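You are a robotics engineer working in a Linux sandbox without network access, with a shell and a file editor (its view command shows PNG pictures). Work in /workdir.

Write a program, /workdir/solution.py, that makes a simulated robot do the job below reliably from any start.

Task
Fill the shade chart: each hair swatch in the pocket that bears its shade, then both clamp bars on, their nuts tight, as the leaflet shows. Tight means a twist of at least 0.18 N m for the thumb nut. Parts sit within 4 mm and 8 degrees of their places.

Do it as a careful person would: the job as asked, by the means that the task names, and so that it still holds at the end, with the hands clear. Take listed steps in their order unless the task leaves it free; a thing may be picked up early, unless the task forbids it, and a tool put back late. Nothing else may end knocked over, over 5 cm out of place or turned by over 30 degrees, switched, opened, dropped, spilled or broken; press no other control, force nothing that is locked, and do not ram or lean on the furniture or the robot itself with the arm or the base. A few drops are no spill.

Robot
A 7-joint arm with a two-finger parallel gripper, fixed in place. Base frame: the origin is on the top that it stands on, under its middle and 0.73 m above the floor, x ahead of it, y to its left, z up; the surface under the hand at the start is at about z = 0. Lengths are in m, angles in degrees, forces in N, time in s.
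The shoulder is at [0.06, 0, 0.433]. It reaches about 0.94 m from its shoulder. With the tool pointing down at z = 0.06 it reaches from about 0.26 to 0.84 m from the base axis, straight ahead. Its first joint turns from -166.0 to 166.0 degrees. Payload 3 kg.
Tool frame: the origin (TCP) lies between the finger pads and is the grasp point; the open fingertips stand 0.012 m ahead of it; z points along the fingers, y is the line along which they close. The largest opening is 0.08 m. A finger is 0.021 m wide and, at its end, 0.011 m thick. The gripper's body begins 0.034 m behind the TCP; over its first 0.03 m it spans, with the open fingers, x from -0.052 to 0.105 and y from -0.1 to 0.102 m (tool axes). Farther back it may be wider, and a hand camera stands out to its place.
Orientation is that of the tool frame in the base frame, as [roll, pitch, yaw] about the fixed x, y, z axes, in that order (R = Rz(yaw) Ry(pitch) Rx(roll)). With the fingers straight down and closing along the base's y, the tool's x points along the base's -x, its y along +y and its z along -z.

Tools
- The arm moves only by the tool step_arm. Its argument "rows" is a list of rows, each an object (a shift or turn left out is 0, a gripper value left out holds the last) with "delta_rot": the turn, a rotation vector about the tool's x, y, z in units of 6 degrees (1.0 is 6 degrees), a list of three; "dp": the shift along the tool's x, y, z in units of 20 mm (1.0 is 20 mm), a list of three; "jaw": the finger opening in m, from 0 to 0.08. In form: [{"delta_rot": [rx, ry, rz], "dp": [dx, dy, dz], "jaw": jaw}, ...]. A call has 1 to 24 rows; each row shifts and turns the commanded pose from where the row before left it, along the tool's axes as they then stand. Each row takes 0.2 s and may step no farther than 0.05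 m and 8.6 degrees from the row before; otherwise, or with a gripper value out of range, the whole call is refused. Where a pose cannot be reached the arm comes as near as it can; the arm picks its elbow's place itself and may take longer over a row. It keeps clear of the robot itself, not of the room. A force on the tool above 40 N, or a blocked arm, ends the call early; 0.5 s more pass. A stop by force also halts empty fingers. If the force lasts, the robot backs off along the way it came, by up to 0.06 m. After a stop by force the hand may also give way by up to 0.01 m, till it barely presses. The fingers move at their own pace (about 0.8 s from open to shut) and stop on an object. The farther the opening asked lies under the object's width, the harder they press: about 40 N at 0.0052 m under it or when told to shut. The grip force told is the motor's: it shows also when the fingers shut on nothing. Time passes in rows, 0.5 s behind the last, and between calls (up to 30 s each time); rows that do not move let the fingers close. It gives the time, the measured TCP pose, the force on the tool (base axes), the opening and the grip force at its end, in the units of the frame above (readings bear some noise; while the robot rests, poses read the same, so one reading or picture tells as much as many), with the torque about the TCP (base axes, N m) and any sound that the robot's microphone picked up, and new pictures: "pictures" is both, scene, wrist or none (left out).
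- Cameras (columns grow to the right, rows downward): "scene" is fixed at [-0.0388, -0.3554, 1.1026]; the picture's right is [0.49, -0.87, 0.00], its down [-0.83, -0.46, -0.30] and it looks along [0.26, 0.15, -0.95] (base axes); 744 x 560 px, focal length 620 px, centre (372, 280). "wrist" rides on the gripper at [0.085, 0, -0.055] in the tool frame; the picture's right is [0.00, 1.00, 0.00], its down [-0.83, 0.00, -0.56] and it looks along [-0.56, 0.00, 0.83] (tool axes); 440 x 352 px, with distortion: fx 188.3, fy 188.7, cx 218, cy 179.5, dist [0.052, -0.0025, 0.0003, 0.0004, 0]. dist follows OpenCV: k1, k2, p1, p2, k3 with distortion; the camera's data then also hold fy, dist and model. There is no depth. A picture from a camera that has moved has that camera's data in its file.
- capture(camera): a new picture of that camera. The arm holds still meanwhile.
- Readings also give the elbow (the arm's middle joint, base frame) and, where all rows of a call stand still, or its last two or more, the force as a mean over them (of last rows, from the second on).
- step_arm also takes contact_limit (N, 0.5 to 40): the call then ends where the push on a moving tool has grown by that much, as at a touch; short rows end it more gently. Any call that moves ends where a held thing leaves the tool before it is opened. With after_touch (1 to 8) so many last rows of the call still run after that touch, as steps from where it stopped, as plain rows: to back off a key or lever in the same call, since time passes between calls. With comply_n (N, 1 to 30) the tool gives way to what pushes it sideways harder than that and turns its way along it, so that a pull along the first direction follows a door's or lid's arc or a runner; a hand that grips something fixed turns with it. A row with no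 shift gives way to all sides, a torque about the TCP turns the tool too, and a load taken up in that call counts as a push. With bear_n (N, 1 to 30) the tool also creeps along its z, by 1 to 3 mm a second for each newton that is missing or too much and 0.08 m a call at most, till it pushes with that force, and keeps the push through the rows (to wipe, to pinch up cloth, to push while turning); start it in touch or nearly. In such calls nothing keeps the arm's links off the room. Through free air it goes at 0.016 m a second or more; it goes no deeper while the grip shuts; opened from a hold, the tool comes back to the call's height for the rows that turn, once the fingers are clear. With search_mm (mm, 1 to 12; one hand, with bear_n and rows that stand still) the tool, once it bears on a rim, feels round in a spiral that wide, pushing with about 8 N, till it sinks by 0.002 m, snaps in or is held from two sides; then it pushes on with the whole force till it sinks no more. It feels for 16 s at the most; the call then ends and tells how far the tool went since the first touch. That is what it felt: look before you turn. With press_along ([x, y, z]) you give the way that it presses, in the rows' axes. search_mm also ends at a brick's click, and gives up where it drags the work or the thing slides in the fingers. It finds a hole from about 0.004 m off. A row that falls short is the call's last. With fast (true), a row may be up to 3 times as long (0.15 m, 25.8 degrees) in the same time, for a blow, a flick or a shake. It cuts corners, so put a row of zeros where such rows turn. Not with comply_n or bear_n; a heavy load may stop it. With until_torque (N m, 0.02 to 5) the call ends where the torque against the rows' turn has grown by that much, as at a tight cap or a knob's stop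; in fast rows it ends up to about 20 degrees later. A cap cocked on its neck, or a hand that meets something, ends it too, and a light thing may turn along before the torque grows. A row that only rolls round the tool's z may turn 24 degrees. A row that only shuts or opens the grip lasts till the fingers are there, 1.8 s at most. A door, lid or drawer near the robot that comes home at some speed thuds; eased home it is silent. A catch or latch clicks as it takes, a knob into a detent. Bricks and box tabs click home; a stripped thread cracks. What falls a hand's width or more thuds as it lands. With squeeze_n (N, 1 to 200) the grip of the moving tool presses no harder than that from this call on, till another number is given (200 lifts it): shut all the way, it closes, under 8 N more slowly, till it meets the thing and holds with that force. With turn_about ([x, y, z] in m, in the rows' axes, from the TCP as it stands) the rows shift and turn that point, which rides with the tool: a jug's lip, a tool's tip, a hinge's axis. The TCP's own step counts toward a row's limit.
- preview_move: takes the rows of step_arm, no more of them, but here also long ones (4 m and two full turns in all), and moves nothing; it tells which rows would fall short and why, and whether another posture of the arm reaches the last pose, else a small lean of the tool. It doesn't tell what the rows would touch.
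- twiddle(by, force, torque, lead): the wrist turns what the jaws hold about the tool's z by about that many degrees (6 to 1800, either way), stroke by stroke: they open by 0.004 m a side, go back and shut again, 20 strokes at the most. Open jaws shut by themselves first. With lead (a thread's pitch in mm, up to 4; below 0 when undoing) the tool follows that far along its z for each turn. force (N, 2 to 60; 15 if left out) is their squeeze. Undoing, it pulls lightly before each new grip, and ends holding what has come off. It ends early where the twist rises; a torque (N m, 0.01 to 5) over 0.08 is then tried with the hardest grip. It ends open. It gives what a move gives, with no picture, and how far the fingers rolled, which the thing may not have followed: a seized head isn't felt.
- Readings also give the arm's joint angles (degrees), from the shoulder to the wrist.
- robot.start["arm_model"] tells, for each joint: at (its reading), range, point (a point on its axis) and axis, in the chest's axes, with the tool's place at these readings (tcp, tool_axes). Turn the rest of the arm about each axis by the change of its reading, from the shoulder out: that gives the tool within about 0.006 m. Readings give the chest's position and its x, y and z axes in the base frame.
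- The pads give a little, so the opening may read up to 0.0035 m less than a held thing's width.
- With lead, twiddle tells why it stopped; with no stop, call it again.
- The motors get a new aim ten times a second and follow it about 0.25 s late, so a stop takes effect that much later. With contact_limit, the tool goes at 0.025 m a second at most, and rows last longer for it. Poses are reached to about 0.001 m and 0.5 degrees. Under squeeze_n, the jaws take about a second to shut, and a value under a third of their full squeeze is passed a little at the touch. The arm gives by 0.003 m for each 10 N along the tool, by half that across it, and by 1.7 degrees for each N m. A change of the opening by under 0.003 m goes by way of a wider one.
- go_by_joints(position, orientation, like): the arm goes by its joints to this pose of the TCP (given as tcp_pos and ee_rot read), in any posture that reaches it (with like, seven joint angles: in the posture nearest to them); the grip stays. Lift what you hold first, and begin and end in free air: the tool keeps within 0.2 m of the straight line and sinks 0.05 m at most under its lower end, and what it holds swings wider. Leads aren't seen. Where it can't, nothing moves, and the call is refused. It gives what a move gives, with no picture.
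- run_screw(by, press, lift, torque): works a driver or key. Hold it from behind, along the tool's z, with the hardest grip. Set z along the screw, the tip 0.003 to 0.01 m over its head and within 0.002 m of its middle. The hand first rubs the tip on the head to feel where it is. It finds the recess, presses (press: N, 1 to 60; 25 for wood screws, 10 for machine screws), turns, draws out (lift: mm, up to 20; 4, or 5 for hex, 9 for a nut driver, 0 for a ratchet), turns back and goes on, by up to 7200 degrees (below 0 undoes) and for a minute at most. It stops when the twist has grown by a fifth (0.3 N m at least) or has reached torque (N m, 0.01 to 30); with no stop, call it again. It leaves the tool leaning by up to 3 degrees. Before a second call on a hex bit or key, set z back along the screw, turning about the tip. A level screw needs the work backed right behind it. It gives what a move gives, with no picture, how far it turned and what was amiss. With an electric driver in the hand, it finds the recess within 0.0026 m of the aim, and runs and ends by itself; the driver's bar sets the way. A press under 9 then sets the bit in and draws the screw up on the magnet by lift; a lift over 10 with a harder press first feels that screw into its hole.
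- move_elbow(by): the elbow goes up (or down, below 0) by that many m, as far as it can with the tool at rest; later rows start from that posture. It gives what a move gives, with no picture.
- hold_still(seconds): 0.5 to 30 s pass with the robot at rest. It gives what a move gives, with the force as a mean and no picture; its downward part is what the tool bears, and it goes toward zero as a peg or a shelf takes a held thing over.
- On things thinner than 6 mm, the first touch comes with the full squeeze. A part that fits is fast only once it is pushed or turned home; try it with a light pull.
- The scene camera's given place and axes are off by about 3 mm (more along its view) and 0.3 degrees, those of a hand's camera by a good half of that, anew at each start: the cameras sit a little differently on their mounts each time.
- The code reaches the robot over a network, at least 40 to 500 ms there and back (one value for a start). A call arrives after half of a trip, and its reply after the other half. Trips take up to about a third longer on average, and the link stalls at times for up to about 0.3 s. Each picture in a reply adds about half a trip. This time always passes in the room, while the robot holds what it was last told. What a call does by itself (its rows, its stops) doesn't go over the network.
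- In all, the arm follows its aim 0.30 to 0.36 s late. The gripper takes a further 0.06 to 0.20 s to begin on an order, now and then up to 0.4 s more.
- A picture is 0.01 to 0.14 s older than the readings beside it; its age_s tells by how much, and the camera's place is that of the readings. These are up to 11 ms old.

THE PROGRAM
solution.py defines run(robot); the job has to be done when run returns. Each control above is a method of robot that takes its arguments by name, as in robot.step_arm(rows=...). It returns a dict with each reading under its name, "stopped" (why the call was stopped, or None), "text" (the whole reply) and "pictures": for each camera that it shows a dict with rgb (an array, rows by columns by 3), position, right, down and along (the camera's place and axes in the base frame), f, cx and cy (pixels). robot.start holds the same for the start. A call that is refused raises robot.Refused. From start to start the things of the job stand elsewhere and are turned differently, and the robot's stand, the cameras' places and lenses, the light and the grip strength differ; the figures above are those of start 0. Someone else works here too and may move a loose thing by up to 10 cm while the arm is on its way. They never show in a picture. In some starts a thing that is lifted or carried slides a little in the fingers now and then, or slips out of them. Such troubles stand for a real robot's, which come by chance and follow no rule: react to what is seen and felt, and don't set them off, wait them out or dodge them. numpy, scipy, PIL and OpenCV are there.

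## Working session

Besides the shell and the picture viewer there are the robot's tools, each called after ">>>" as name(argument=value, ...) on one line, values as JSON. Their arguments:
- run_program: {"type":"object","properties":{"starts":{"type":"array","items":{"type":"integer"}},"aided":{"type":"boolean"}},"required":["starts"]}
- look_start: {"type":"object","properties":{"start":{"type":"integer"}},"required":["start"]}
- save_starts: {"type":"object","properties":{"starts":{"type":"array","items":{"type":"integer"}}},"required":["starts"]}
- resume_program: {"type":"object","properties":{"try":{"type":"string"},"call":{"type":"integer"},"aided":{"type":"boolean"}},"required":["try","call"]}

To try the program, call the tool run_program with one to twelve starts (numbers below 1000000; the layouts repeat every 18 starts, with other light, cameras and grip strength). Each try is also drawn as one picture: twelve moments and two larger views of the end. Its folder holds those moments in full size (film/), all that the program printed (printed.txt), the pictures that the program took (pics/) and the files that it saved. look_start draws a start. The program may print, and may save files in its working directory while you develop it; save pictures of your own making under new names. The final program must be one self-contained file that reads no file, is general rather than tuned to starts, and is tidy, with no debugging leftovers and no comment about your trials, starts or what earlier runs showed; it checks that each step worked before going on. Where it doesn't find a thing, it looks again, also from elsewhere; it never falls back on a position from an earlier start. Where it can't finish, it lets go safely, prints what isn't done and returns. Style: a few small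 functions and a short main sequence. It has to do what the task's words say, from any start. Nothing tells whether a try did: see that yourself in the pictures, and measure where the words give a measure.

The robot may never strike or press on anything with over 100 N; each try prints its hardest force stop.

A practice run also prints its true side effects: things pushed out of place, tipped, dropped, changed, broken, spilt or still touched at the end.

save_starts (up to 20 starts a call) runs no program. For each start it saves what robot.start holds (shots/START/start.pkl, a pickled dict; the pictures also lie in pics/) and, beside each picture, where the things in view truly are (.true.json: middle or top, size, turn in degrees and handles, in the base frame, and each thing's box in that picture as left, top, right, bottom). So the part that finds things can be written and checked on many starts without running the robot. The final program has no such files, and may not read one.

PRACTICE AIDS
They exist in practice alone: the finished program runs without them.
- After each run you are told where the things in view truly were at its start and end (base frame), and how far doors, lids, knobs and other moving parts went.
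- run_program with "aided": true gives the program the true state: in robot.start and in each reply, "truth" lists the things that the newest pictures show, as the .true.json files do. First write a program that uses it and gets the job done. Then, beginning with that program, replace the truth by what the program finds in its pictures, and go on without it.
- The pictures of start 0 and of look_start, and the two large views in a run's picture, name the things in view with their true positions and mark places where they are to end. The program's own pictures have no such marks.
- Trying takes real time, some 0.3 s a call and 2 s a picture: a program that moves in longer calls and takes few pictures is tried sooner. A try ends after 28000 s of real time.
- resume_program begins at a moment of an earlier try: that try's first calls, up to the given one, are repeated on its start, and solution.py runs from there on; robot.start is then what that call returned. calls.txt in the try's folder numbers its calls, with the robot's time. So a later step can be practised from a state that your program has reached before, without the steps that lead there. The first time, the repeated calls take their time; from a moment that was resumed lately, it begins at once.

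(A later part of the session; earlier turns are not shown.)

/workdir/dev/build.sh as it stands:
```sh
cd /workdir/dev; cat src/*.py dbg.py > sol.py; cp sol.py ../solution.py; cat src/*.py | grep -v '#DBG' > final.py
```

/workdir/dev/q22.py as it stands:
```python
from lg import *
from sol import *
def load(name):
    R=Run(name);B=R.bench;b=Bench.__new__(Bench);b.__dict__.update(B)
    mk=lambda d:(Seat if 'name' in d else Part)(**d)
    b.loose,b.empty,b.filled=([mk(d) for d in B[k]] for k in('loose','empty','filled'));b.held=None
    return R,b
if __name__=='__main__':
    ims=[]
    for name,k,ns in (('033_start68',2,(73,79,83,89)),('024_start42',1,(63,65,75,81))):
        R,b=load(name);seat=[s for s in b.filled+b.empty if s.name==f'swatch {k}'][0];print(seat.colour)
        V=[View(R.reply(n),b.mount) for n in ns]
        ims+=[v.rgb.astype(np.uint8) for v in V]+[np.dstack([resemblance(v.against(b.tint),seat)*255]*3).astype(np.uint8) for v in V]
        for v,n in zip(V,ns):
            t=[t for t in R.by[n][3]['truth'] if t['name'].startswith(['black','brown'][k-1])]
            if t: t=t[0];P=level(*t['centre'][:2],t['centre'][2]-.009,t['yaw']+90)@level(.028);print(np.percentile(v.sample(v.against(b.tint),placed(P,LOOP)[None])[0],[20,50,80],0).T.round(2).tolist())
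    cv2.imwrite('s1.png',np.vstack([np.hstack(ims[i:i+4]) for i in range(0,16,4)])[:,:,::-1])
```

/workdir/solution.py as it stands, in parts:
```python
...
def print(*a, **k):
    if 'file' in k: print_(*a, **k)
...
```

```bash
cd /workdir/dev; cat src/d_bench.py
```

```text
# ---------------------------------------------------------------- the bench

OPEN_AIR, BEHIND_LEAFLET = 0.07, 0.36
OVER_CHART = ((0.06, 0, 0.17, 0, 20), (0, 0.08, 0.1, 90, 15), (0.05, 0.07, 0.085, 0, 15),
              (-0.02, 0, 0.09, 0, 15), (0.05, -0.07, 0.085, 0, 15), (0, -0.08, 0.1, -90, 15))
EASY_BENDS = ((-8, 0, 152, 0, 36), (-22, 0, 156, 0, 46), (-25, 0, 145, 0, 60))
ARCS = ((0.42, 80), (0.35, 100), (0.5, 100))


def mismatch(part, seat):
    """How badly a part suits a seat: a swatch by its shade, the others by how far off they lie."""
    return colour_gap(part.shade, seat.shade) if seat.kind == 'swatch' else apart(part.pose, seat.pose)


def around(solids, margin):
    """The area that boxes span on the table, with a margin in mm."""
    points = np.concatenate([corners(box) for box in solids])[:, None] + ring(margin, 0, 8)
    return Delaunay(points.reshape(-1, 3)[:, :2])


class Bench:
    """The arm, and what is known of the things around it."""

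    def __init__(self, robot):
        self.arm = Arm(robot)
        self.mount = camera_mount(robot.start)
        self.tint = self.table = self.chart = self.held = None
        self.board = self.leaflet = NOTHING
        self.loose, self.empty, self.filled, self.shunned, self.fetched = [], [], [], [], []

    def things(self, but=None):
        parts = solids(part for part in self.loose + self.filled if part is not but)
        return np.concatenate([self.board, self.leaflet, parts])

    def load(self):
        return NOTHING if self.held is None else self.held.boxes()

    def room(self, pose, opening, load, passing):
        """The room to spare round the hand; in passing, the fingers and their load must keep their distance too."""
        whole = pose @ np.concatenate([HAND, fingers(opening), load])
        distant = whole if passing else pose @ HAND
        things = np.concatenate([self.things(), CLUTTER if passing else TABLE])
        return min(PLENTY, clearance(whole, STAND) - 0.009, clearance(distant, self.leaflet) - 0.015,
                   clearance(forearm(pose), self.leaflet), clearance(distant, things) - 0.002)

    def slack(self, pose, opening, load=NOTHING, passing=False):
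        """What there is to spare at a hand pose, in room and in the joints' range; below 0 the hand cannot be there."""
        x, y, z = placed(np.linalg.inv(pose), SHOULDER)
        wrist = np.hypot(np.hypot(x, y) - 0.088, z + 0.207) - 0.216
        return min(wrist, (ROLL_RANGE - abs(polar(pose)[3] - MID_ROLL)) * MM, self.room(pose, opening, load, passing))

    def way_up(self, pose, opening, load=NOTHING):
        """The best pose straight above a low one for moving off, at most in the open air, and its slack."""
        lowest = min(corners(box)[:, 2].min() for box in pose @ np.concatenate([fingers(opening), load]))
        least = min(self.slack(pose, opening, load), 0) - 0.001
        above = (raised(pose, rise) for rise in np.arange(0, max(OPEN_AIR - lowest, 0) + 0.004, 0.005))
        tops = itertools.takewhile(lambda top: self.slack(top, opening, load) > least, above)
        return max(((top, self.slack(top, opening, load, True)) for top in tops),
                   key=lambda found: (found[1], found[0][2, 3]))

    def access(self, pose, opening, load=NOTHING):
        """The slack for coming to a low pose and leaving it; it counts for less where the hand has failed before."""
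        here = self.slack(pose, opening, load)
        failures = sum(travel(polar(pose), station) < 0.04 for station in self.shunned)
        return here if here < 0 else min(here, self.way_up(pose, opening, load)[1]) * 0.1 ** failures

    def shun(self, pose, reason):
        """Marks a hand pose at which a step has failed, and gives the setback."""
        self.shunned.append(polar(pose))
        return Setback(reason)

    def plan(self, goal, opening):
        """The poses up from where the hand is, and those from there across and down to the goal; or None."""
        arm, load = self.arm, self.load()
        tops = self.way_up(arm.aim, arm.gap, load), self.way_up(goal, opening, load)
        ends = [polar(top) for top, _ in tops]

        def free(station):
            need = min(PLENTY, *(slack + 0.1 * travel(end, station) for end, (_, slack) in zip(ends, tops)))
            return self.slack(from_polar(*station), opening, load, True) > need - 0.001
        up, down = line(arm.aim, from_polar(*ends[0]), 0.02), [*line(from_polar(*ends[1]), goal, 0.02), goal]
        ways = itertools.chain(plain_ways(*ends, free), detours(*ends, free)) if tops[1][1] > -0.002 else []
        for way in itertools.islice(ways, 8):
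            across = [pose for leg in zip(way, way[1:]) for pose in sweep(*leg)]
            verdict = arm.preview([*up, *across, *down, raised(goal, -0.02)])
            if 'every row is in reach' in verdict:
                note('go', len(up), len(across), len(way), polar(goal).round(3))  #DBG
                return up, across + down
            if 'no clear posture' in verdict:
                raise self.shun(goal, 'the arm cannot reach there')
        return None

    def unwind(self):
        """Takes the arm by its joints to an easy posture, out of one in which its wrist is wound up."""
        arm, load = self.arm, self.load()
        arm.follow(line(arm.aim, self.way_up(arm.aim, arm.gap, load)[0], 0.02))
        now, need = np.array(arm.reply['joint angles']), self.room(arm.pose, arm.gap, load, True) - 0.002
        postures = ([polar(arm.pose)[0] + turn, *bends, roll]
                    for turn, bends, roll in itertools.product((0, 20, -20, 45, -45), EASY_BENDS, (0, -70, -140, 60)))
        clear = (joints for joints in postures
                 if all(self.room(arm.pose_at(step), arm.gap, load, True) > need
                        for step in np.linspace(now, joints, 50)))
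        for joints in itertools.islice(clear, 8):
            with suppress(Setback):
                note('UNWIND', now, joints)  #DBG
                arm.take_posture(joints)
                break
        self.check_hold()

    def go(self, goal, opening=None, picture=False):
        """Takes the hand up, across and down to the goal; it opens on the way across."""
        arm, passing_gap = self.arm, self.arm.gap if opening is None else opening
        legs = self.plan(goal, passing_gap)
        if legs is None:
            self.unwind()
            legs = self.plan(goal, passing_gap)
        if legs is None:
            raise self.shun(goal, 'there is no room to get there')
        up, on = legs
        if opening is None:
            arrived = arm.follow(up + on, None, picture)
        else:
            arrived = arm.follow(up) and arm.follow(on, opening, picture)
        stopped = arm.reply['stopped']
        if not arrived:
            arm.retrace(on)
        self.check_hold()
        if not arrived:
            raise self.shun(goal, f'the arm did not get there ({stopped or "a joint is at its end"})')

    def check_hold(self):
        if self.held is not None and self.arm.gap < 0.008:
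            self.held = None
            raise Setback('it has slipped out of the fingers')

    def view(self):
        return View(self.arm.reply, self.mount)

    def look(self, pose):
        self.go(pose, picture=True)
        view = self.view()
        self.arm.raise_elbow()
        return view

    def look_from(self, poses):
        """The views from those of the poses that the hand can get to."""
        views = []
        for pose in poses:
            if self.slack(pose, self.arm.gap, passing=True) > 0:
                with suppress(Setback):
                    views.append(self.look(pose))
        if not views:
            raise Setback('the hand gets to no place to look from')
        return views

    def look_around(self, radius, spread):
        """Views of the table from an arc above everything on it."""
        azimuths = np.linspace(-spread, spread, 6) * (1 if polar(self.arm.aim)[0] < 0 else -1)
        return self.look_from(from_polar(azimuth, radius, 0.31, 0, 25) for azimuth in azimuths)

    def look_over_chart(self):
        return self.look_from(self.chart @ hand_pose(*where) for where in OVER_CHART)

    def sightings(self, views, bars=None):
        """The loose parts in the views; the bars are searched for unless they are given."""
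        fixed = np.concatenate([self.board, STAND, solids(self.filled)])
        colours = [view.against(self.tint) for view in views]
        masks = [view.free * (1 - view.cover(fixed, 1)) * (1 - view.cover(self.leaflet, 4)) for view in views]
        if bars is None:
            bars = find_bars(views, [pinkness(colour) * mask for colour, mask in zip(colours, masks)], (0.3, 0), 0.4)
        parts = []
        for view, colour, mask in zip(views, colours, masks):
            mask, white = mask * (1 - view.cover(solids(bars))), whiteness(colour)
            parts += find_swatches(view, colour, off_table(colour) * (1 - white) * mask, white * mask)
            parts += find_nuts(view, greyness(colour) * mask)
        parts = bars + distinct(sorted((part for part in parts if part.score > 0.42), key=lambda part: -part.score))
        return [part for part in parts if clearance(part.boxes(), self.board) > -0.004
                and between(self.chart, part.pose)[0, 3] < BEHIND_LEAFLET]

    def find_fallen(self, seat, views):
        """The seat's part, however it lies: up to three likely places on the table are looked at from close by.
        A place counts for less each time that the hand has been sent there."""
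        def trust(stray):
            return stray.score - 0.15 * sum(clearance(stray.boxes(), other.boxes()) < 0 for other in self.fetched)

        alike = solids(part for part in self.loose + self.filled if looks_like(part, seat))
        search = partial(find_stray, views, self.tint, seat, alike, np.concatenate([self.leaflet, STAND]))
        supports, strays = np.concatenate([self.board, solids(self.loose + self.filled)]), []
        views += self.look_over_chart()
        while len(strays) < 3 and all(trust(stray) < 0.65 for stray in strays):
            stray = search(np.concatenate([supports, raised(solids(strays), 0.05)]), self.table)
            note('stray', seat.name, stray.score, stray.pose[:3, 3] * 1e3, heading_of(stray.pose), truth_gap(stray))  #DBG
            azimuth, radius = polar(level(*placed(stray.pose, MIDDLE[seat.kind])))[:2]
            toward = level(*SHOULDER[:2], 0, azimuth)
            with suppress(Setback):
                views += self.look_from(toward @ hand_pose(max(radius + 0.05, 0.31), side, z, 0, 20)
                                        for side, z in ((-0.07, 0.1), (0, 0.1), (0.07, 0.1), (0, 0.2)))
            strays.append(search(supports, around(stray.boxes(), 40)))
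            note('stray', seat.name, strays[-1].score, strays[-1].pose[:3, 3] * 1e3, heading_of(strays[-1].pose), truth_gap(strays[-1]))  #DBG
        best = max((stray for stray in strays if stray.score > 0.45), key=trust, default=None)
        if best is None:
            raise Setback('it is nowhere to be seen')
        self.fetched.append(replace(best))
        return best

    def locate_chart(self):
        """Finds the chart and the leaflet, and calibrates the camera on the chart; gives the views taken."""
        views = []
        for arc in ARCS:
            views += self.look_around(*arc)
            self.tint = table_tint(views)
            score, chart = find_chart(views, self.tint)
            if score > 0.3:
                self.chart, self.mount, _ = fit_chart(views, chart, (0.006, 0.004, 0.002), 1)
                self.board, self.leaflet = self.chart @ CHART, find_leaflet(views, self.tint, self.chart) @ LEAFLET
                close = self.look_over_chart()
                self.chart, self.mount, share = fit_chart(views + close, self.chart, (0.004, 0.003, 0.002, 0.0015), 0.3)
                note('chart', self.chart[:2, 3] * 1e3, heading_of(self.chart), share, len(close))  #DBG
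                if share > 0.6:
                    return views, close
        raise Setback('the chart is not to be seen')

    def study(self):
        """Finds the chart, its seats with their shades, and the loose parts."""
        arm = self.arm
        arm.follow([arm.aim, *line(arm.aim, raised(arm.aim, max(0.31 - arm.aim[2, 3], 0)), 0.03)], 0)
        views, close = self.locate_chart()
        self.board = self.chart @ CHART
        self.loose = self.sightings(views)
        self.table = around([self.board[0], *solids(self.loose)], 20)
        self.empty = [Seat('swatch', self.chart @ level(x * MM, y * MM, 0.01), shade=shade, name=f'swatch {k + 1}')
                      for k, ((x, y), shade) in enumerate(zip(POCKETS, pocket_shades(views + close, self.chart)))]
        for seat in self.empty:
            part = self.part_for(seat)
            seat.colour = part.colour if part else seat.shade + (0.65, 0, 0)
        self.empty += [Seat(kind, self.chart @ level(x * MM, 0, z, 90), name=f'{row} {kind}')
                       for kind, z in (('bar', 0.029), ('nut', 0.041)) for x, row in zip(ROWS, ('far', 'near'))]

    def part_for(self, seat):
        """The loose part that suits a seat best, or None: a swatch must suit no other pocket better, and of the parts
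        that are all alike none may be missing."""
        parts, seats = ([thing for thing in things if thing.kind == seat.kind] for things in (self.loose, self.empty))
        if seat.kind == 'swatch':
            parts = [part for part in parts
                     if mismatch(part, seat) < 0.45 and min(seats, key=partial(mismatch, part)) is seat]
        elif len(parts) < len(seats):
            return None
        return min(parts, key=partial(mismatch, seat=seat), default=None)
```

```bash
cd /workdir/dev; cat src/e_job.py
```

```text
# ---------------------------------------------------------------- picking up and setting down

@dataclass(eq=False)
class Grip:
    """A hand pose in a part's frame, the opening to come with, the part's width there and how far it may be off."""
    pose: np.ndarray
    opening: float
    width: float
    play: float = 0.003


def tips(x, height, heading, lean):
    """The hand pose whose lowest fingertip corner stands at this height; lengths in mm."""
    angle = np.radians(lean)
    return hand_pose(x * MM, 0, (height + 12 * np.cos(angle) + 10.5 * abs(np.sin(angle))) * MM, heading, lean)


LEANS = (0, 15, 30, -15, -30)
ALONG_BAR = (0, 30, -30, 60, -60, 90, -90)
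ON_TAG = ((20, 13, 5.2), (25, 12.3, 5.5), (30, 11.7, 6), (10, 14, 5.8), (38, 10.3, 7.5))
ON_SWATCH = ((0, 6, (0, 180), 0.027, 0.018), (-28, 3, (90, -90), 0.08, 0.07),
             (0, 13.5, (0, 180), 0.025, 0.018), (-44, 3, (0, 180), 0.036, 0.027))
ON_FALLEN = (('swatch', (2, 5, 8, 11), ((-42, 0, 0.04), (0, 0, 0.034), (-42, 0, 0.034), (-33, 0, 0.032), (0, 0, 0.027),
                                        (0, 30, 0.034), (0, -30, 0.034), (-42, 35, 0.05), (-42, -35, 0.05))),
             ('bar', (1, 4), [(x, 0, 0.032) for x in ALONG_BAR]),
             ('nut', (2, 5, 8, 11), ((0, 0, 0.042), (0, 0, 0.036))))

# The grips for each purpose, the best first.
FITTING = {'swatch': [Grip(tips(x, height, 0, lean), opening, 0.018)
                      for opening in (0.03, 0.024) for lean, x, height in ON_TAG],
           'bar': [Grip(tips(x, 2, 0, lean), 0.028, 0.016) for x in (0, 30, 60, 90) for lean in (10, 20, 30, 40)],
           'nut': [Grip(tips(0, 3.5, 0, lean), opening, 0.026)
                   for opening in (0.04, 0.033) for lean in (20, 30, 10, 40)]}
MOVING = {'swatch': [Grip(tips(x, height, heading, lean), opening, width)
                     for x, height, headings, opening, width in ON_SWATCH for lean in LEANS for heading in headings],
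          'bar': [Grip(tips(x, 2, 0, lean), 0.028, 0.016) for x in ALONG_BAR for lean in (0, 20, 40)],
          'nut': [Grip(tips(0, height, 0, lean), 0.035, 0.026) for height in (4, 13) for lean in LEANS]}
ROLLING = {'swatch': [Grip(tips(-28, 3, heading, -25), 0.08, 0.07) for heading in (90, -90)],
           'nut': [Grip(tips(0, 4, 0, -25), 0.042, 0.026)]}
FETCHING = {kind: [Grip(tips(x, height, heading + skew, lean), opening, 0.021, 0.011)
                   for height, (x, skew, opening) in sorted(itertools.product(heights, ways),
                                                            key=lambda way: way[0] + abs(way[1][1]) / 5)
                   for lean in (*LEANS, 40, -40) for heading in (0, 180)]
            for kind, heights, ways in ON_FALLEN}
FETCHING['swatch'] += [replace(grip, play=0.008) for grip in MOVING['swatch'] if grip.opening == 0.08]
TURNS = {'swatch': [0], 'bar': [0, 180], 'nut': range(0, 360, 15)}


def turned(part, grip):
    """The poses in which a part looks the same, those with the least roll of the hand first."""
    turns = (0, 180) if (part.kind, part.quarters) == ('nut', 1) else TURNS[part.kind]
    return sorted((part.pose @ level(heading=turn) for turn in turns), key=lambda pose: abs(polar(pose @ grip.pose)[3]))


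def grip_slack(bench, pose, grip, others, brush=0.):
    """The room for gripping a part at this pose, if the fingers may brush the other things by so much."""
    room = 3 * (clearance(pose @ grip.pose @ fingers(grip.opening), others) + brush) - 0.002
    return room if room < 0 else min(room, bench.access(pose @ grip.pose, grip.opening))


def choose_grip(bench, part, grips, brush=0.):
    """The grip with the most room and the part's pose for it, or None; grips come with the room they have elsewhere."""
    others = bench.things(but=part)
    options = ((grip, pose, room) for grip, room in grips if room > 0 for pose in turned(part, grip))
    best = roomiest(options, lambda option: min(option[2], grip_slack(bench, option[1], option[0], others, brush)))
    return best and best[:2]


def pick(bench, part, grip, pose):
    """Grips a part that lies at the pose."""
    arm, goal = bench.arm, pose @ grip.pose
    bench.go(raised(goal, 0.018), grip.opening)
    arm.trim(raised(goal, 0.018))
    arm.lower(goal[2, 3], 5, 0.005)
    if arm.pose[2, 3] > goal[2, 3] + 0.001 + grip.play / 2:
        raise bench.shun(goal, 'the fingers met something on the way down')
    arm.grip(0, picture=True, squeeze_n=200)
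    width = arm.gap
    note('gripped', width)  #DBG
    if abs(width - grip.width + 0.001) > grip.play:
        arm.grip(grip.opening)
        raise Setback(f'the fingers closed to {width / MM:.0f} mm')
    lying = level(*arm.pose[:2, 3], pose[2, 3], heading_of(arm.pose) - heading_of(grip.pose)) @ level(-grip.pose[0, 3])
    bench.loose.remove(part)
    bench.held = replace(part, pose=between(arm.pose, lying), quarters=0)


def measure_hold(bench):
    """Finds where between the fingers the part has been gripped, and keeps the picture of its top."""
    held, view = bench.held, bench.view()
    shift = slide(view, held.kind, view.tool @ held.pose, 0.004)
    note('slide', None if shift is None else shift * 1e3, truth_gap(Part(held.kind, view.tool @ held.pose @ level(shift or 0))))  #DBG
    if shift is None:
        raise Setback('its edge does not show between the fingers')
    held.pose = held.pose @ level(shift)
    held.face = face_of(view, view.tool @ held.pose)


def release(bench):
    """Opens just enough to let go, and gives the part that was held."""
    part, bench.held = bench.held, None
    bench.arm.grip(min(bench.arm.gap + 0.0045, 0.08))
    return part


def free_spots(bench):
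    """Places on the table with their headings, those near the hand and pointing away from the robot first."""
    spots = [(from_polar(azimuth, radius, 0, 0, 0)[:2, 3], azimuth, turn) for azimuth in range(-120, 121, 3)
             for radius in np.arange(0.3, 0.55, 0.025) for turn in range(-90, 91, 30)]
    spots.sort(key=lambda spot: np.linalg.norm(spot[0] - bench.arm.pose[:2, 3]) + 0.001 * abs(spot[2]))
    return (level(*place, 0, azimuth + turn) for place, azimuth, turn in spots if bench.table.find_simplex(place) >= 0)


def park(bench, next_grip=None, roll=0, margin=0.01):
    """Sets the held part down where the next grip has room, rolled by an angle about the line between the fingers."""
    arm, held, things = bench.arm, bench.held, bench.things()
    axis = level(z=0.009, heading=heading_of(np.linalg.inv(held.pose)))
    hold = Grip(axis @ twist(turn=(0, roll, 0)) @ np.linalg.inv(held.pose @ axis), min(arm.gap + 0.005, 0.08), arm.gap)

    def slack(spot):
        room = clearance(spot @ SHAPES[held.kind], things) - margin
        for grip in (next_grip or FITTING[held.kind][0], hold):
            room = room if room < 0 else min(room, grip_slack(bench, spot, grip, things))
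        return room if room < 0 else min(room, bench.access(spot @ hold.pose, hold.opening, bench.load()))
    spot = roomiest(free_spots(bench), slack)
    if spot is None:
        raise Setback('there is no room to set it down')
    bench.go(raised(spot @ hold.pose, 0.025))
    arm.lower(arm.aim[2, 3] - clearance(arm.aim @ fingers(arm.gap), TABLE), 3)
    bench.check_hold()
    part = release(bench)
    part.pose = spot
    bench.loose.append(part)
    return part


def anywhere(grips):
    return [(grip, PLENTY) for grip in grips]


def make_room(bench, part, next_grip=None):
    """Moves a part that is hard to get at to a free spot, or else the neighbour that is in the way."""
    for other in sorted(bench.loose, key=lambda other: (other is not part, clearance(other.boxes(), part.boxes())))[:3]:
        found = choose_grip(bench, other, anywhere(MOVING[other.kind]))
        if found:
            note('move', other.kind, MOVING[other.kind].index(found[0]), other is part)  #DBG
            pick(bench, other, *found)
            return park(bench, next_grip if other is part else None)
    raise Setback('there is no room for the fingers')


def set_upright(bench, part):
    """Rolls a part that lies on its side or its top, a quarter turn at a time."""
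    found = choose_grip(bench, part, anywhere(ROLLING[part.kind]))
    if not found:
        return make_room(bench, part, ROLLING[part.kind][0])
    grip, pose = found
    for _ in range(part.quarters):
        pick(bench, part, grip, pose)
        part = park(bench, grip, 80)
        pose = part.pose


def topple(arm):
    """Lays flat a bar that stands on its side between the fingers: a fingertip bears on its top and draws it over."""
    bar, lean = level(*arm.pose[:2, 3], 0, heading_of(arm.pose)), polar(arm.aim)[4]
    arc = [bar @ level(y=0.014 * (np.sin(angle) - 1)) @ tips(0, 14 * np.cos(angle), 0, lean)
           for angle in np.radians(np.linspace(-9, 70, 14))]
    above = raised(arc[0], 0.005)
    arm.follow(line(arm.aim, raised(arm.aim, 0.02), 0.005))
    arm.grip(0.04)
    arm.follow(line(arm.aim, above, 0.005))
    arm.trim(above)
    arm.follow(line(above, arc[0], 0.001) + arc)


def fetch(bench, stray):
    """Brings a part that has fallen askew or onto something to a free spot on the table."""
    grips = [(grip, 5 * clearance(stray.pose @ grip.pose @ fingers(grip.opening), TABLE))
             for grip in FETCHING[stray.kind]]
    found = choose_grip(bench, stray, grips) or choose_grip(bench, stray, grips, 0.004)
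    if not found:
        raise Setback('there is no room for the fingers where it has fallen')
    grip, pose = found
    note('fetch', FETCHING[stray.kind].index(grip), grip.pose[:3, 3] * 1e3, polar(pose @ grip.pose))  #DBG
    bench.loose.append(stray)
    pick(bench, stray, grip, pose)
    squared = hand_pose(*grip.pose[:3, 3], round(heading_of(grip.pose) / 90) * 90, polar(grip.pose)[4])
    bench.held.pose, width = np.linalg.inv(squared), bench.arm.gap
    park(bench, margin=0.025)
    if stray.kind == 'bar' and width < 0.013:
        topple(bench.arm)


def recover(bench, seat):
    """Frees the hand and finds the loose parts anew. A part that doesn't show, or keeps failing, is fetched."""
    doubted, arcs = seat.setbacks % 2 == 0, 1
    for _ in range(4):
        try:
            if arcs > 2:
                bench.unwind()
            if bench.held is not None:
                park(bench)
            views = [view for arc in ARCS[:arcs] for view in bench.look_around(*arc)]
            bench.loose = bench.sightings(views)
            part = bench.part_for(seat)
            if part and not doubted:
                return
            doubted, bench.loose = False, [other for other in bench.loose if other is not part]
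            fetch(bench, bench.find_fallen(seat, views))
        except Setback as setback:
            print(f'{seat.name}: {setback}')
            note('SETBACK in recover', seat.name, setback)  #DBG
            arcs += 1


# ---------------------------------------------------------------- fitting

HOVER = {'swatch': 0.024, 'bar': 0.032, 'nut': 0.022}
DEPTH = {'swatch': 0.0012, 'bar': 0.0015, 'nut': 0.008}


def look_at(bench, part):
    """Looks at a part from close by, and gives it as it lies now."""
    azimuth, radius = polar(part.pose @ hand_pose(0, 0, 0, 0))[:2]
    heading = heading_of(turned(part, FITTING[part.kind][0])[0])
    spot = part.pose[:2, 3]
    viewpoints = [level(*spot, 0, heading) @ hand_pose(0.04, 0, 0.1, 0, 15),
                  from_polar(azimuth, max(radius + 0.06, 0.34), 0.1, 0, 30),
                  *(level(*spot, 0, azimuth + roll) @ hand_pose(0.02, 0, z, 0, 0)
                    for z in (0.12, 0.2) for roll in (0, 90, -90, 180))]
    for pose in itertools.islice((pose for pose in viewpoints if bench.slack(pose, 0.04, passing=True) >= PLENTY), 2):
        view = bench.look(pose)
        bars = [refit_bar(view, bench.tint, other) or other for other in bench.loose if other.kind == 'bar']
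        seen = [other for other in bench.sightings([view], bars) if other not in bench.loose
                and (other.kind == 'bar' or apart(other.pose, part.pose) < 0.09)]
        bench.loose = distinct(seen + bench.loose)
        for other in seen:
            if other.kind == part.kind and apart(other.pose, part.pose) < 0.02:
                note('seen', other.kind, other.pose[:2, 3] * 1e3, heading_of(other.pose), other.score, truth_gap(other))  #DBG
                return other
    raise Setback('it does not lie where it was seen')


def seat_for(bench, seat, grip, pose):
    """The hand pose that puts a part, held at this pose in the hand, in its seat, and the room there."""
    load = pose @ SHAPES[seat.kind]

    def slack(goal):
        room = bench.slack(goal, grip.width + 0.005, load)
        return room if room < 0 else min(room, bench.access(raised(goal, HOVER[seat.kind]), grip.width, load))
    goal = roomiest((place @ np.linalg.inv(pose) for place in turned(seat, grip)[:5]), slack)
    return goal, -1 if goal is None else slack(goal)


def insert(bench, seat, grip):
    """Carries the held part to its seat and puts it in."""
    arm, held = bench.arm, bench.held
    goal, _ = seat_for(bench, seat, grip, held.pose)
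    if goal is None:
        raise Setback('there is no room at its place')
    above = raised(goal, HOVER[seat.kind])
    view = bench.look(above)
    note('carried', arm.gap, likeness(view, held.face, view.tool @ held.pose, 0.5), likeness(view, held.face, view.tool @ held.pose, 6))  #DBG
    if seat.kind == 'swatch' and likeness(view, held.face, view.tool @ held.pose, 0.5) < 0.5:
        raise Setback('it has shifted between the fingers')
    arm.trim(above)
    bench.check_hold()
    arm.lower(goal[2, 3] - 0.002, 10)
    bench.check_hold()
    note('lowered', (arm.pose[:3, 3] - goal[:3, 3]) @ bench.chart[:3, :3] * 1e3, arm.reply['wrist_force'])  #DBG
    if arm.pose[2, 3] > goal[2, 3] + DEPTH[seat.kind]:
        arm.feel_in(4, 10)
        note('felt', (arm.pose[:3, 3] - goal[:3, 3]) @ bench.chart[:3, :3] * 1e3, str(arm.reply['stopped'])[:60])  #DBG
    if arm.pose[2, 3] > goal[2, 3] + DEPTH[seat.kind] + 0.001:
        raise Setback('it did not go in')


def check_seat(bench, seat, grip):
    """Lets go of the part in the seat and looks at it; one that does not sit right is gripped again."""
    arm, part = bench.arm, release(bench)
    pose = arm.pose @ part.pose
    part.pose = level(*pose[:2, 3], seat.pose[2, 3], heading_of(pose))
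    if seat.kind == 'swatch':
        view = bench.look(bench.way_up(arm.aim, arm.gap)[0])
        note('sits', likeness(view, part.face, seat.pose, 2), likeness(view, part.face, seat.pose, 6))  #DBG
        sits = likeness(view, part.face, seat.pose, 2) > 0.4
    else:
        sits = bar_sits(bench.look(bench.chart @ hand_pose(*OVER_CHART[0])), bench.tint, seat.pose)
    if not sits:
        bench.loose.append(part)
        pick(bench, part, grip, part.pose)
        raise Setback('it does not sit right')


def make_ready(bench, seat):
    """Looks at the seat's part and clears what hinders; gives it with the grip for fitting it and its pose for that."""
    def room_at_seat(grip):
        return seat_for(bench, seat, grip, np.linalg.inv(grip.pose))[1]

    for _ in range(5):
        if bench.held is not None:
            park(bench)
        if bench.part_for(seat) is None:
            raise Setback('it is not to be seen')
        part = look_at(bench, bench.part_for(seat))
        if seat.kind == 'swatch':
            if part is not bench.part_for(seat):
                continue
            seat.colour = np.r_[seat.colour[0], part.colour[1:]]
        if part.quarters:
            set_upright(bench, part)
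            continue
        found = choose_grip(bench, part, ((grip, room_at_seat(grip)) for grip in FITTING[part.kind]))
        if found:
            note('grip', FITTING[part.kind].index(found[0]), polar(found[0].pose)[4], found[0].pose[0, 3], found[0].opening)  #DBG
            return part, *found
        make_room(bench, part, roomiest(FITTING[part.kind], room_at_seat))
    raise Setback('it cannot be brought to lie ready')


def fit(bench, seat):
    part, grip, pose = make_ready(bench, seat)
    pick(bench, part, grip, pose)
    measure_hold(bench)
    seat.face = bench.held.face
    insert(bench, seat, grip)
    if seat.kind == 'nut':
        release(bench)
    else:
        check_seat(bench, seat, grip)
    bench.empty.remove(seat)
    bench.filled.append(seat)


def fill(bench, seats):
    """Brings the right parts to those of the seats that are empty. After a setback, a seat waits for the others."""
    waiting = [seat for seat in seats if seat in bench.empty]
    while waiting:
        seat = waiting.pop(0)
        note('=====', seat.name)  #DBG
        try:
            fit(bench, seat)
        except Setback as setback:
            print(f'{seat.name}: {setback}')
            note('SETBACK', seat.name, setback)  #DBG
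            seat.setbacks += 1
            if seat.setbacks > 7:
                raise Setback(f'{seat.name} could not be fitted') from setback
            recover(bench, seat)
            waiting.append(seat)


def fill_pockets(bench, seats):
    """Fills the far row and then the near one, and looks whether every swatch is still in its pocket."""
    for _ in range(3):
        fill(bench, seats[:6])
        fill(bench, seats[6:])
        views = bench.look_over_chart()
        gone = [seat for seat in seats if not swatch_sits(views, bench.tint, seat)]
        note('gone', [seat.name for seat in gone])  #DBG
        if not gone:
            return
        bench.filled, bench.empty = [seat for seat in seats if seat not in gone], gone + bench.empty
    raise Setback('the swatches do not stay in their pockets')


# ---------------------------------------------------------------- tightening

TIGHT, FIRM = 0.22, 0.3
LEAST_TURN, USUAL_TURN, MOST_TURN = 1400, 2400, 4000


def on_nut(seat, heading, lean):
    return level(*seat.pose[:3, 3], heading) @ tips(0, 4.5, 0, lean)


def stroke_range(bench, seat, lean):
    """The hand's headings between which it can swing round a nut at this lean."""
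    azimuth = polar(seat.pose @ hand_pose(0, 0, 0, 0))[0]

    def fits(way, angle):
        return bench.slack(on_nut(seat, azimuth + way * angle, lean), 0.036) > 0.002
    return [azimuth + way * max(itertools.takewhile(partial(fits, way), range(0, 91, 5)), default=0) for way in (1, -1)]


def swing(arm, seat, lean, heading, step):
    """The poses of a swing round the nut from where the hand is; the first stands still, for the fingers to move."""
    now = heading_of(arm.aim)
    now = polar(arm.aim)[0] + wrapped(now - polar(arm.aim)[0])
    headings = np.linspace(now, heading, int(abs(heading - now) / step) + 2)[1:]
    return [arm.aim, *(on_nut(seat, at, lean) for at in headings)]


def pull_tight(arm, poses):
    """Turns the nut on in steps with the hardest grip till it is firm; gives the most twist borne twice running."""
    idle, before, most = arm.reply['ft_torque'][2], 0, 0
    arm.grip(0, squeeze_n=200)
    for pose in poses:
        arm.follow([pose])
        borne = arm.reply['ft_torque'][2] - idle
        note('twist', round(borne, 2))  #DBG
        before, most = borne, max(most, min(before, borne))
        if most > FIRM:
            break
    return most


def tighten(bench, seat):
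    """Screws down a nut that stands on its stud, by strokes about the stud with a light grip, and pulls it tight."""
    arm = bench.arm
    lean, first, last = max(((lean, *stroke_range(bench, seat, lean)) for lean in (0, 10, 20, 30, 40)),
                            key=lambda stroke: stroke[1] - stroke[2] - 2 * stroke[0])
    note('range', lean, first, last)  #DBG
    to, middle = partial(swing, arm, seat, lean), (first + last) / 2
    arm.follow([arm.aim, *line(arm.aim, on_nut(seat, middle, lean), 0.003)], 0.036)
    arm.trim(on_nut(seat, middle, lean))
    turned, resists, tight, twists = 0, False, False, []
    while not tight and turned < MOST_TURN and first > last:
        arm.follow(to(first, 20), 0.035, fast=True)
        if resists or turned > USUAL_TURN:
            twists.append(pull_tight(arm, to(last, 3)[1:21]))
            resists, tight = twists[-1] > TIGHT, twists[-1] > FIRM or sum(borne > TIGHT for borne in twists) >= 3
        else:
            resists = not arm.follow(to(last, 8), 0, squeeze_n=12, until_torque=0.13)
        turned += wrapped(first - heading_of(arm.aim) - 90) + 90
        note('stroke', round(turned), resists, tight, arm.gap)  #DBG
        if arm.gap < 0.02:
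            break
    arm.follow(to(middle, 8), 0.035)
    if not tight or turned < LEAST_TURN:
        raise Setback(f'the {seat.name} ' + ('is stuck before it is down' if tight else 'does not get tight'))


# ---------------------------------------------------------------- the job

def withdraw(bench):
    """Sets down what the hand still holds, and takes the hand clear of everything."""
    arm = bench.arm
    with suppress(Setback):
        if bench.held is not None:
            park(bench)
    with suppress(Setback):
        if bench.held is not None:
            arm.lower(0.015, 3)
            release(bench)
        bench.go(from_polar(polar(arm.aim)[0], 0.38, 0.31, 0, 25))


def run(robot):
    bench, tight = Bench(robot), 0
    try:
        bench.study()
        pockets, bars, studs = ([seat for seat in bench.empty if seat.kind == kind] for kind in SHAPES)
        fill_pockets(bench, pockets)
        fill(bench, bars)
        for stud in studs:
            fill(bench, [stud])
            tighten(bench, stud)
            tight += 1
        print('The chart is filled, both bars are on and both nuts are tight.')
    except Setback as trouble:
        missing = ', '.join(seat.name for seat in bench.empty) if bench.empty or bench.filled else 'all parts'
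        print(f'Not done, because {trouble}. Not fitted: {missing or "none"}. Nuts not tight: {2 - tight}.')
    withdraw(bench)
```

```bash
cd /workdir/dev; cat q35.py; cat q38.py; cat f.sh; ls /workdir; ls /workdir/tries 2>/dev/null | tail -12
```

```text
"""replays find_fallen on logged views"""
from q22 import *
import sol
for name,sn,a,z in (('036_start72','near nut',783,817),('036_start68','near nut',729,762),('036_start43','swatch 11',370,418)):
    R,b=load(name);seat=[s for s in b.filled+b.empty if s.name==sn][0];b.fetched=[]
    V=[View(R.reply(n),b.mount) for n in R.files if a<n<=z]
    b.table=around([b.board[0],*solids(b.sightings([View(R.reply(n),b.mount) for n in list(R.files)[:6]]))],20)
    b.loose=[p for p in b.loose if p.kind!=seat.kind]
    b.look_over_chart=lambda:V[6:12];rest=[V[12:16],V[16:20],V[20:]]*2;b.look_from=lambda p:rest.pop(0)
    sol.note=lambda *a:print('  ',*[round(x,2) if isinstance(x,float) else x for x in a[2:5]])
    for k in range(2 if 'nut' in sn else 1):
        try: s=b.find_fallen(seat,V[:6]);print(name,round(s.score,2),s.pose[:3,3]*1e3)
        except Setback as e: print(name,e)
from q22 import *
ims=[];maps=[]
for name,sn,ns,key in (('038_start80','swatch 5',(334,338),'grey'),('038_start87','swatch 1',(84,88),'black'),('038_start83','near nut',(840,854),'thumb')):
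    R,b=load(name);seat=[s for s in b.filled+b.empty if s.name==sn][0];print(name,seat.colour)
    for n in ns:
        n=max(k for k in R.files if k<=n);v=View(R.reply(n),b.mount);c=v.against(b.tint)
        T=[t for t in R.by[n][3]['truth'] if key in t['name']]
        print(n,[(t['centre'],t['yaw'],t['tilt']) for t in T])
        if T and key!='thumb':
            t=T[0];P=level(*t['centre'][:2],t['centre'][2]-.009,t['yaw']+90)@level(.028)
            print(np.percentile(v.sample(c,placed(P,LOOP)[None])[0],[20,50,80],0).T.astype(float).round(2).tolist())
        ims.append(v.rgb.astype(np.uint8));r=resemblance(c,seat)*255;maps.append(np.dstack([r]*3).astype(np.uint8))
sheet(ims[:2]+maps[:2]+ims[2:4]+maps[2:4]+ims[4:]+maps[4:],4,1,'s1')
# usage: f.sh run from to [width]
awk -v a=$2 -v b=$3 '{n=substr($0,2,4)+0} n>=a&&n<=b' ../runs/$1/log.txt | grep -v "\] go " | sed 's/np.float64//g; s/array//g; s/ hair swatch//g; s/  */ /g' | cut -c1-${4:-170}
dev
pics
runs
shots
solution.py
start0
```

```bash
cd /workdir/dev; cat q37.py; cat q34.py; cat x12.py; cat dbg.py
```

```text
from q33 import *
def stray(views,c,like,hard,soft,k,sup,area):
    ims=[sol.resemblance(v.against(0),like)*(1-(1-k)*v.cover(soft,1)) for v in views]
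    vol=Volume(area,views,ims,[v.free*(1-v.cover(hard,1)) for v in views],sup)
    s,p=max((vol.fit(like.kind,q) for q in vol.peaks()),key=lambda f:f[0])
    return Part(like.kind,level(*p[:3],p[5])@twist(turn=(0,p[4]*(like.kind!='nut'),0))@level(*-MIDDLE[like.kind]),s)
BIG={'swatch':(-70,10,-20,20,-5,26),'nut':(-18,18,-18,18,-5,24),'bar':(-165,165,-16,16,-25,35)}
for c in pickle.load(open(sys.argv[1],'rb')):
    T,like=c['T'],c['like'];nm=T['name'][:3]
    if nm not in 'bla bro gre cre pin red cla thu' or 'green' in T['name'] or T['centre'][2]>.1: continue
    far,close=([view(d,c) for d in c[k]] for k in('far','close'));row=[]
    for k in (.8,None) if like.kind!='nut' else (.8,.8):
        if like.kind=='nut' and row: row*=2;break
        sup=np.concatenate([c['board'],solids(c['others'])]);hard=np.concatenate([c['leaflet'],STAND])
        soft=solids(o for o in c['others'] if looks_like(o,like));table=Delaunay(c['table'])
        if k is None: hard,soft,k=np.concatenate([hard,soft]),NOTHING,1
        f=stray(far,c,like,hard,soft,k,sup,table);ok=np.linalg.norm(report(f,T)[1][:2])<(20 if nm=='thu' else 40)
        g=stray(far+close,c,like,hard,soft,k,sup,around((f if ok else like).boxes(),40 if ok else 10))
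        w=stray(far,c,like,np.concatenate([hard,like.pose@boxes(BIG[like.kind])]),soft,k,sup,table).score if ok else f.score
        r,e,dh=report(g,T);bad=np.abs(e[nm=='cla':2]).max()>4.5 or abs(e[2]-(3 if T['tilt']>135 and like.kind=='swatch' else -1))>4.5 or 12<abs(dh)<(80 if T['tilt']==90 else 99)
        row.append(f"{f.score:.2f}{' ' if ok else 'M'}{g.score:.2f}{'B' if bad else ' '}{w:.2f}")
    print(f"{nm} {c['name'][1:3]}/{c['name'][9:]:2s} z{T['centre'][2]*1e3:2.0f} {len(close)} |",' | '.join(row),flush=True)
import collections,numpy as np
D=collections.defaultdict(list)
for l in open('vA.txt').readlines()+open('vB.txt').readlines():
    p=l.rstrip('\n').split(' | ')
    if len(p)<2: continue
    D[l[:3]].append([(float(q[:4]),q[4]=='M',float(q[5:9]),q[9]=='B',float(q[10:])) for q in p[1:]])
for k,v in D.items():
    v=np.array(v)
    print(k,len(v),' || '.join(f"M{int(x[:,1].sum())} B{int(x[:,3].sum())} close min {x[:,2].min():.2f} med {np.median(x[:,2]):.2f} <.45:{(x[:,2]<.45).sum()} ghost {x[:,4].max():.2f}" for x in v.swapaxes(0,1)))


# stress harness: parts are let go on the way, to try the recovery
print_ = print
def print(*a, **k):
    if 'file' in k: print_(*a, **k)
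_call = Arm.call
def call(self, control, **k):
    rng = _S.get('rng')
    if _S.get('drop') and control == 'step_arm' and len(k['rows']) >= 11:
        rows = k['rows']; i = int(rng.integers(max(5, len(rows) * .45), len(rows) - 4))
        rows[i]['jaw'] = min(self.gap + .012, .08); rows[i + 2]['jaw'] = 0; _S['drop'] = False
        note('DROP', i, len(rows))
    return _call(self, control, **k)
Arm.call = call
_insert = insert
def insert(bench, seat, grip):
    rng = _S.setdefault('rng', np.random.default_rng(int(abs(bench.chart[0, 3]) * 1e7)))
    _S['drop'] = seat.setbacks == 0 and rng.random() < {'swatch': .3, 'bar': .5, 'nut': .5}[seat.kind]
    try: _insert(bench, seat, grip)
    finally: _S['drop'] = False
_recover = recover
def recover(bench, seat):
    note('RECOVER', seat.name, seat.setbacks)
    if _S['clock'] > 2600 or time.time() - _S.setdefault('t0', time.time()) > 4200: raise KeyError('time')
    if seat.setbacks > 3: raise KeyError('stuck')
    _recover(bench, seat)
    note('RECOVERED', seat.name, bench.part_for(seat) and (bench.part_for(seat).quarters, truth_gap(bench.part_for(seat))))
def tighten(bench, seat): pass


import pickle, time, traceback
np.set_printoptions(suppress=True, precision=2, linewidth=220)
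_S = {'n': 0, 'clock': 0, 'log': [], 'truth': None, 'file': None}
def note(*a):
    if _S['file'] is None: return
    print(f"[{_S['n']:4d} {_S['clock']:6.1f}]", *[round(float(x), 4) if isinstance(x, (float, np.floating)) else x for x in a], file=_S['file'], flush=True)
def truth_gap(part):
    best = None
    for t in _S['truth'] or []:
        if part.kind in t['name']:
            sw = part.kind == 'swatch'
            P = level(*t['centre'][:2], 0, t['yaw'] + (90 if sw else 0)) @ level(.028 if sw else 0)
            if best is None or apart(P, part.pose) < best[0]:
                e = between(P, part.pose); best = (apart(P, part.pose), t['name'], (e[:2, 3] * 1e3).round(1), round(heading_of(e), 1))
    return best and best[1:]
class _Spy:
    def __init__(self, robot): self._r = robot; self.start = robot.start; self.Refused = robot.Refused
    def __getattr__(self, name):
        def call(**k):
            try: r = getattr(self._r, name)(**k)
            finally: _S['n'] += 1
            _S['clock'] = r.get('clock', _S['clock'])
            if r.get('truth'): _S['truth'] = r['truth']
            c = dict(r)
            if c.get('pictures'): c['pictures'] = {n: {a: b for a, b in p.items() if a != 'rgb'} for n, p in c['pictures'].items()}
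            _S['log'].append((_S['n'], name, k, c))
            if name == 'preview_move' and 'every row is in reach' not in r['text']: note('PREVIEW', r['text'][:200].replace('\n', ' '))
            if r.get('sound') or 'sound' in r['text']: note('SOUND', [l for l in r['text'].split('\n') if 'sound' in l])
            return r
        return call
_run = run
_Bench_init = Bench.__init__
def _init(self, robot): _Bench_init(self, robot); _S['bench'] = self
Bench.__init__ = _init
def run(robot):
    _S['file'] = open('log.txt', 'w'); t = time.time()
    try: _run(_Spy(robot))
    except Exception: note(traceback.format_exc()); print(traceback.format_exc()[-300:])
    finally:
        note('END real', time.time() - t, 'cpu', time.process_time())
        b = _S.get('bench')
        pickle.dump({'log': _S['log'], 'bench': b and {k: ([vars(p) if isinstance(p, Part) else p for p in v] if isinstance(v, list) else v) for k, v in vars(b).items() if k not in ('arm', 'held', 'table')}}, open('log.pkl', 'wb'))
```

```bash
cd /workdir/dev; sh build.sh; cp final.py ../solution.py; cd ..; awk 'length>120' solution.py | wc -l; grep -n -i "note(\|truth\|DBG\|open(" solution.py; wc -l solution.py; python -m pyflakes solution.py 2>&1 | head; python -c "import solution; print('ok')"; rm -rf __pycache__; cat dev/q33.py; cat dev/q22.py
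```

```text
0
1604 solution.py
python3.13: No module named pyflakes
ok
"""variants of the stray finder on cA/cB: q33.py file kinds variants"""
import sys,pickle,os
os.environ['OMP_NUM_THREADS']='1'
import sol
from sol import *
from q16 import report
cv2.setNumThreads(1)
_res=sol.resemblance
def view(d,c):
    d=dict(d);d['pictures']={'wrist':{**d['pictures']['wrist'],'rgb':cv2.imdecode(d['pictures']['wrist']['rgb'],1)}}
    v=View(d,c['mount']);col=v.against(c['tint']);v.against=lambda t:col.copy();return v
def nut(k): return lambda colour,part:greyness(colour+np.float32([k,0,0]))
def pale(k,allow=.25):
    def resemblance(colour,part):
        own=part.colour[1:]-WHITE
        share=np.clip((colour[...,1:]-WHITE)@own/(own@own),1-k,1)
        gap=colour-np.r_[part.colour[0],WHITE];gap[...,1:]-=share[...,None]*own
        if part.colour[0]<-.5: gap[...,0]=np.maximum(gap[...,0]-allow,0)
        gap=np.linalg.norm(gap*(.25,1,1),axis=-1)
        return ramp(gap/(.12+.25*tint_gap(part.colour,WHITE)),1.2,.6).astype(np.float32)
    return resemblance
VAR={'0':_res,'n5':nut(.5),'n6':nut(.6),'n7':nut(.7),'p15':pale(.15),'p2':pale(.2),'p3':pale(.3)}
def go(file,kinds,vs,ghost=True):
    for c in pickle.load(open(file,'rb')):
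        T=c['T'];nm=T['name'].split()[0];like=c['like']
        if nm not in kinds and like.kind not in kinds or T['centre'][2]>.1: continue
        far,close=([view(d,c) for d in c[k]] for k in('far','close'));row=[]
        for var in vs:
            sol.resemblance=VAR[var]
            sup=np.concatenate([c['board'],solids(c['others'])]);hid=np.concatenate([c['leaflet'],STAND,solids(o for o in c['others'] if looks_like(o,like))])
            table=Delaunay(c['table'])
            f=find_stray(far,c['tint'],like,sup,hid,table);ok=np.linalg.norm(report(f,T)[1][:2])<40
            g=find_stray(far+close,c['tint'],like,sup,hid,around((f if ok else like).boxes(),40 if ok else 15))
            big=like.pose@boxes((-70,10,-20,20,-5,26) if like.kind=='swatch' else (-18,18,-18,18,-5,24))
            w=find_stray(far,c['tint'],like,np.concatenate([sup]),np.concatenate([hid,big]),table).score if ghost else 0
            r,e,dh=report(g,T);bad=np.abs(e[:2]).max()>4.5 or abs(e[2]-(3 if T['tilt']>135 and nm!='thumb' else -1))>4.5 or 12<abs(dh)<(80 if T['tilt']==90 else 99)
            row.append(f"{f.score:.2f}{' ' if ok else 'M'}{g.score:.2f}{'B' if bad else ' '}{w:.2f}")
        print(f"{nm[:3]} {c['name'][1:3]}/{c['name'][9:]:2s} z{T['centre'][2]*1e3:2.0f} {len(close)} |",' | '.join(row),flush=True)
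if __name__=='__main__': go(sys.argv[1],sys.argv[2].split(','),sys.argv[3].split(','))
from lg import *
from sol import *
def load(name):
    R=Run(name);B=R.bench;b=Bench.__new__(Bench);b.__dict__.update(B)
    mk=lambda d:(Seat if 'name' in d else Part)(**d)
    b.loose,b.empty,b.filled=([mk(d) for d in B[k]] for k in('loose','empty','filled'));b.held=None
    return R,b
if __name__=='__main__':
    ims=[]
    for name,k,ns in (('033_start68',2,(73,79,83,89)),('024_start42',1,(63,65,75,81))):
        R,b=load(name);seat=[s for s in b.filled+b.empty if s.name==f'swatch {k}'][0];print(seat.colour)
        V=[View(R.reply(n),b.mount) for n in ns]
        ims+=[v.rgb.astype(np.uint8) for v in V]+[np.dstack([resemblance(v.against(b.tint),seat)*255]*3).astype(np.uint8) for v in V]
        for v,n in zip(V,ns):
            t=[t for t in R.by[n][3]['truth'] if t['name'].startswith(['black','brown'][k-1])]
            if t: t=t[0];P=level(*t['centre'][:2],t['centre'][2]-.009,t['yaw']+90)@level(.028);print(np.percentile(v.sample(v.against(b.tint),placed(P,LOOP)[None])[0],[20,50,80],0).T.round(2).tolist())
    cv2.imwrite('s1.png',np.vstack([np.hstack(ims[i:i+4]) for i in range(0,16,4)])[:,:,::-1])
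```

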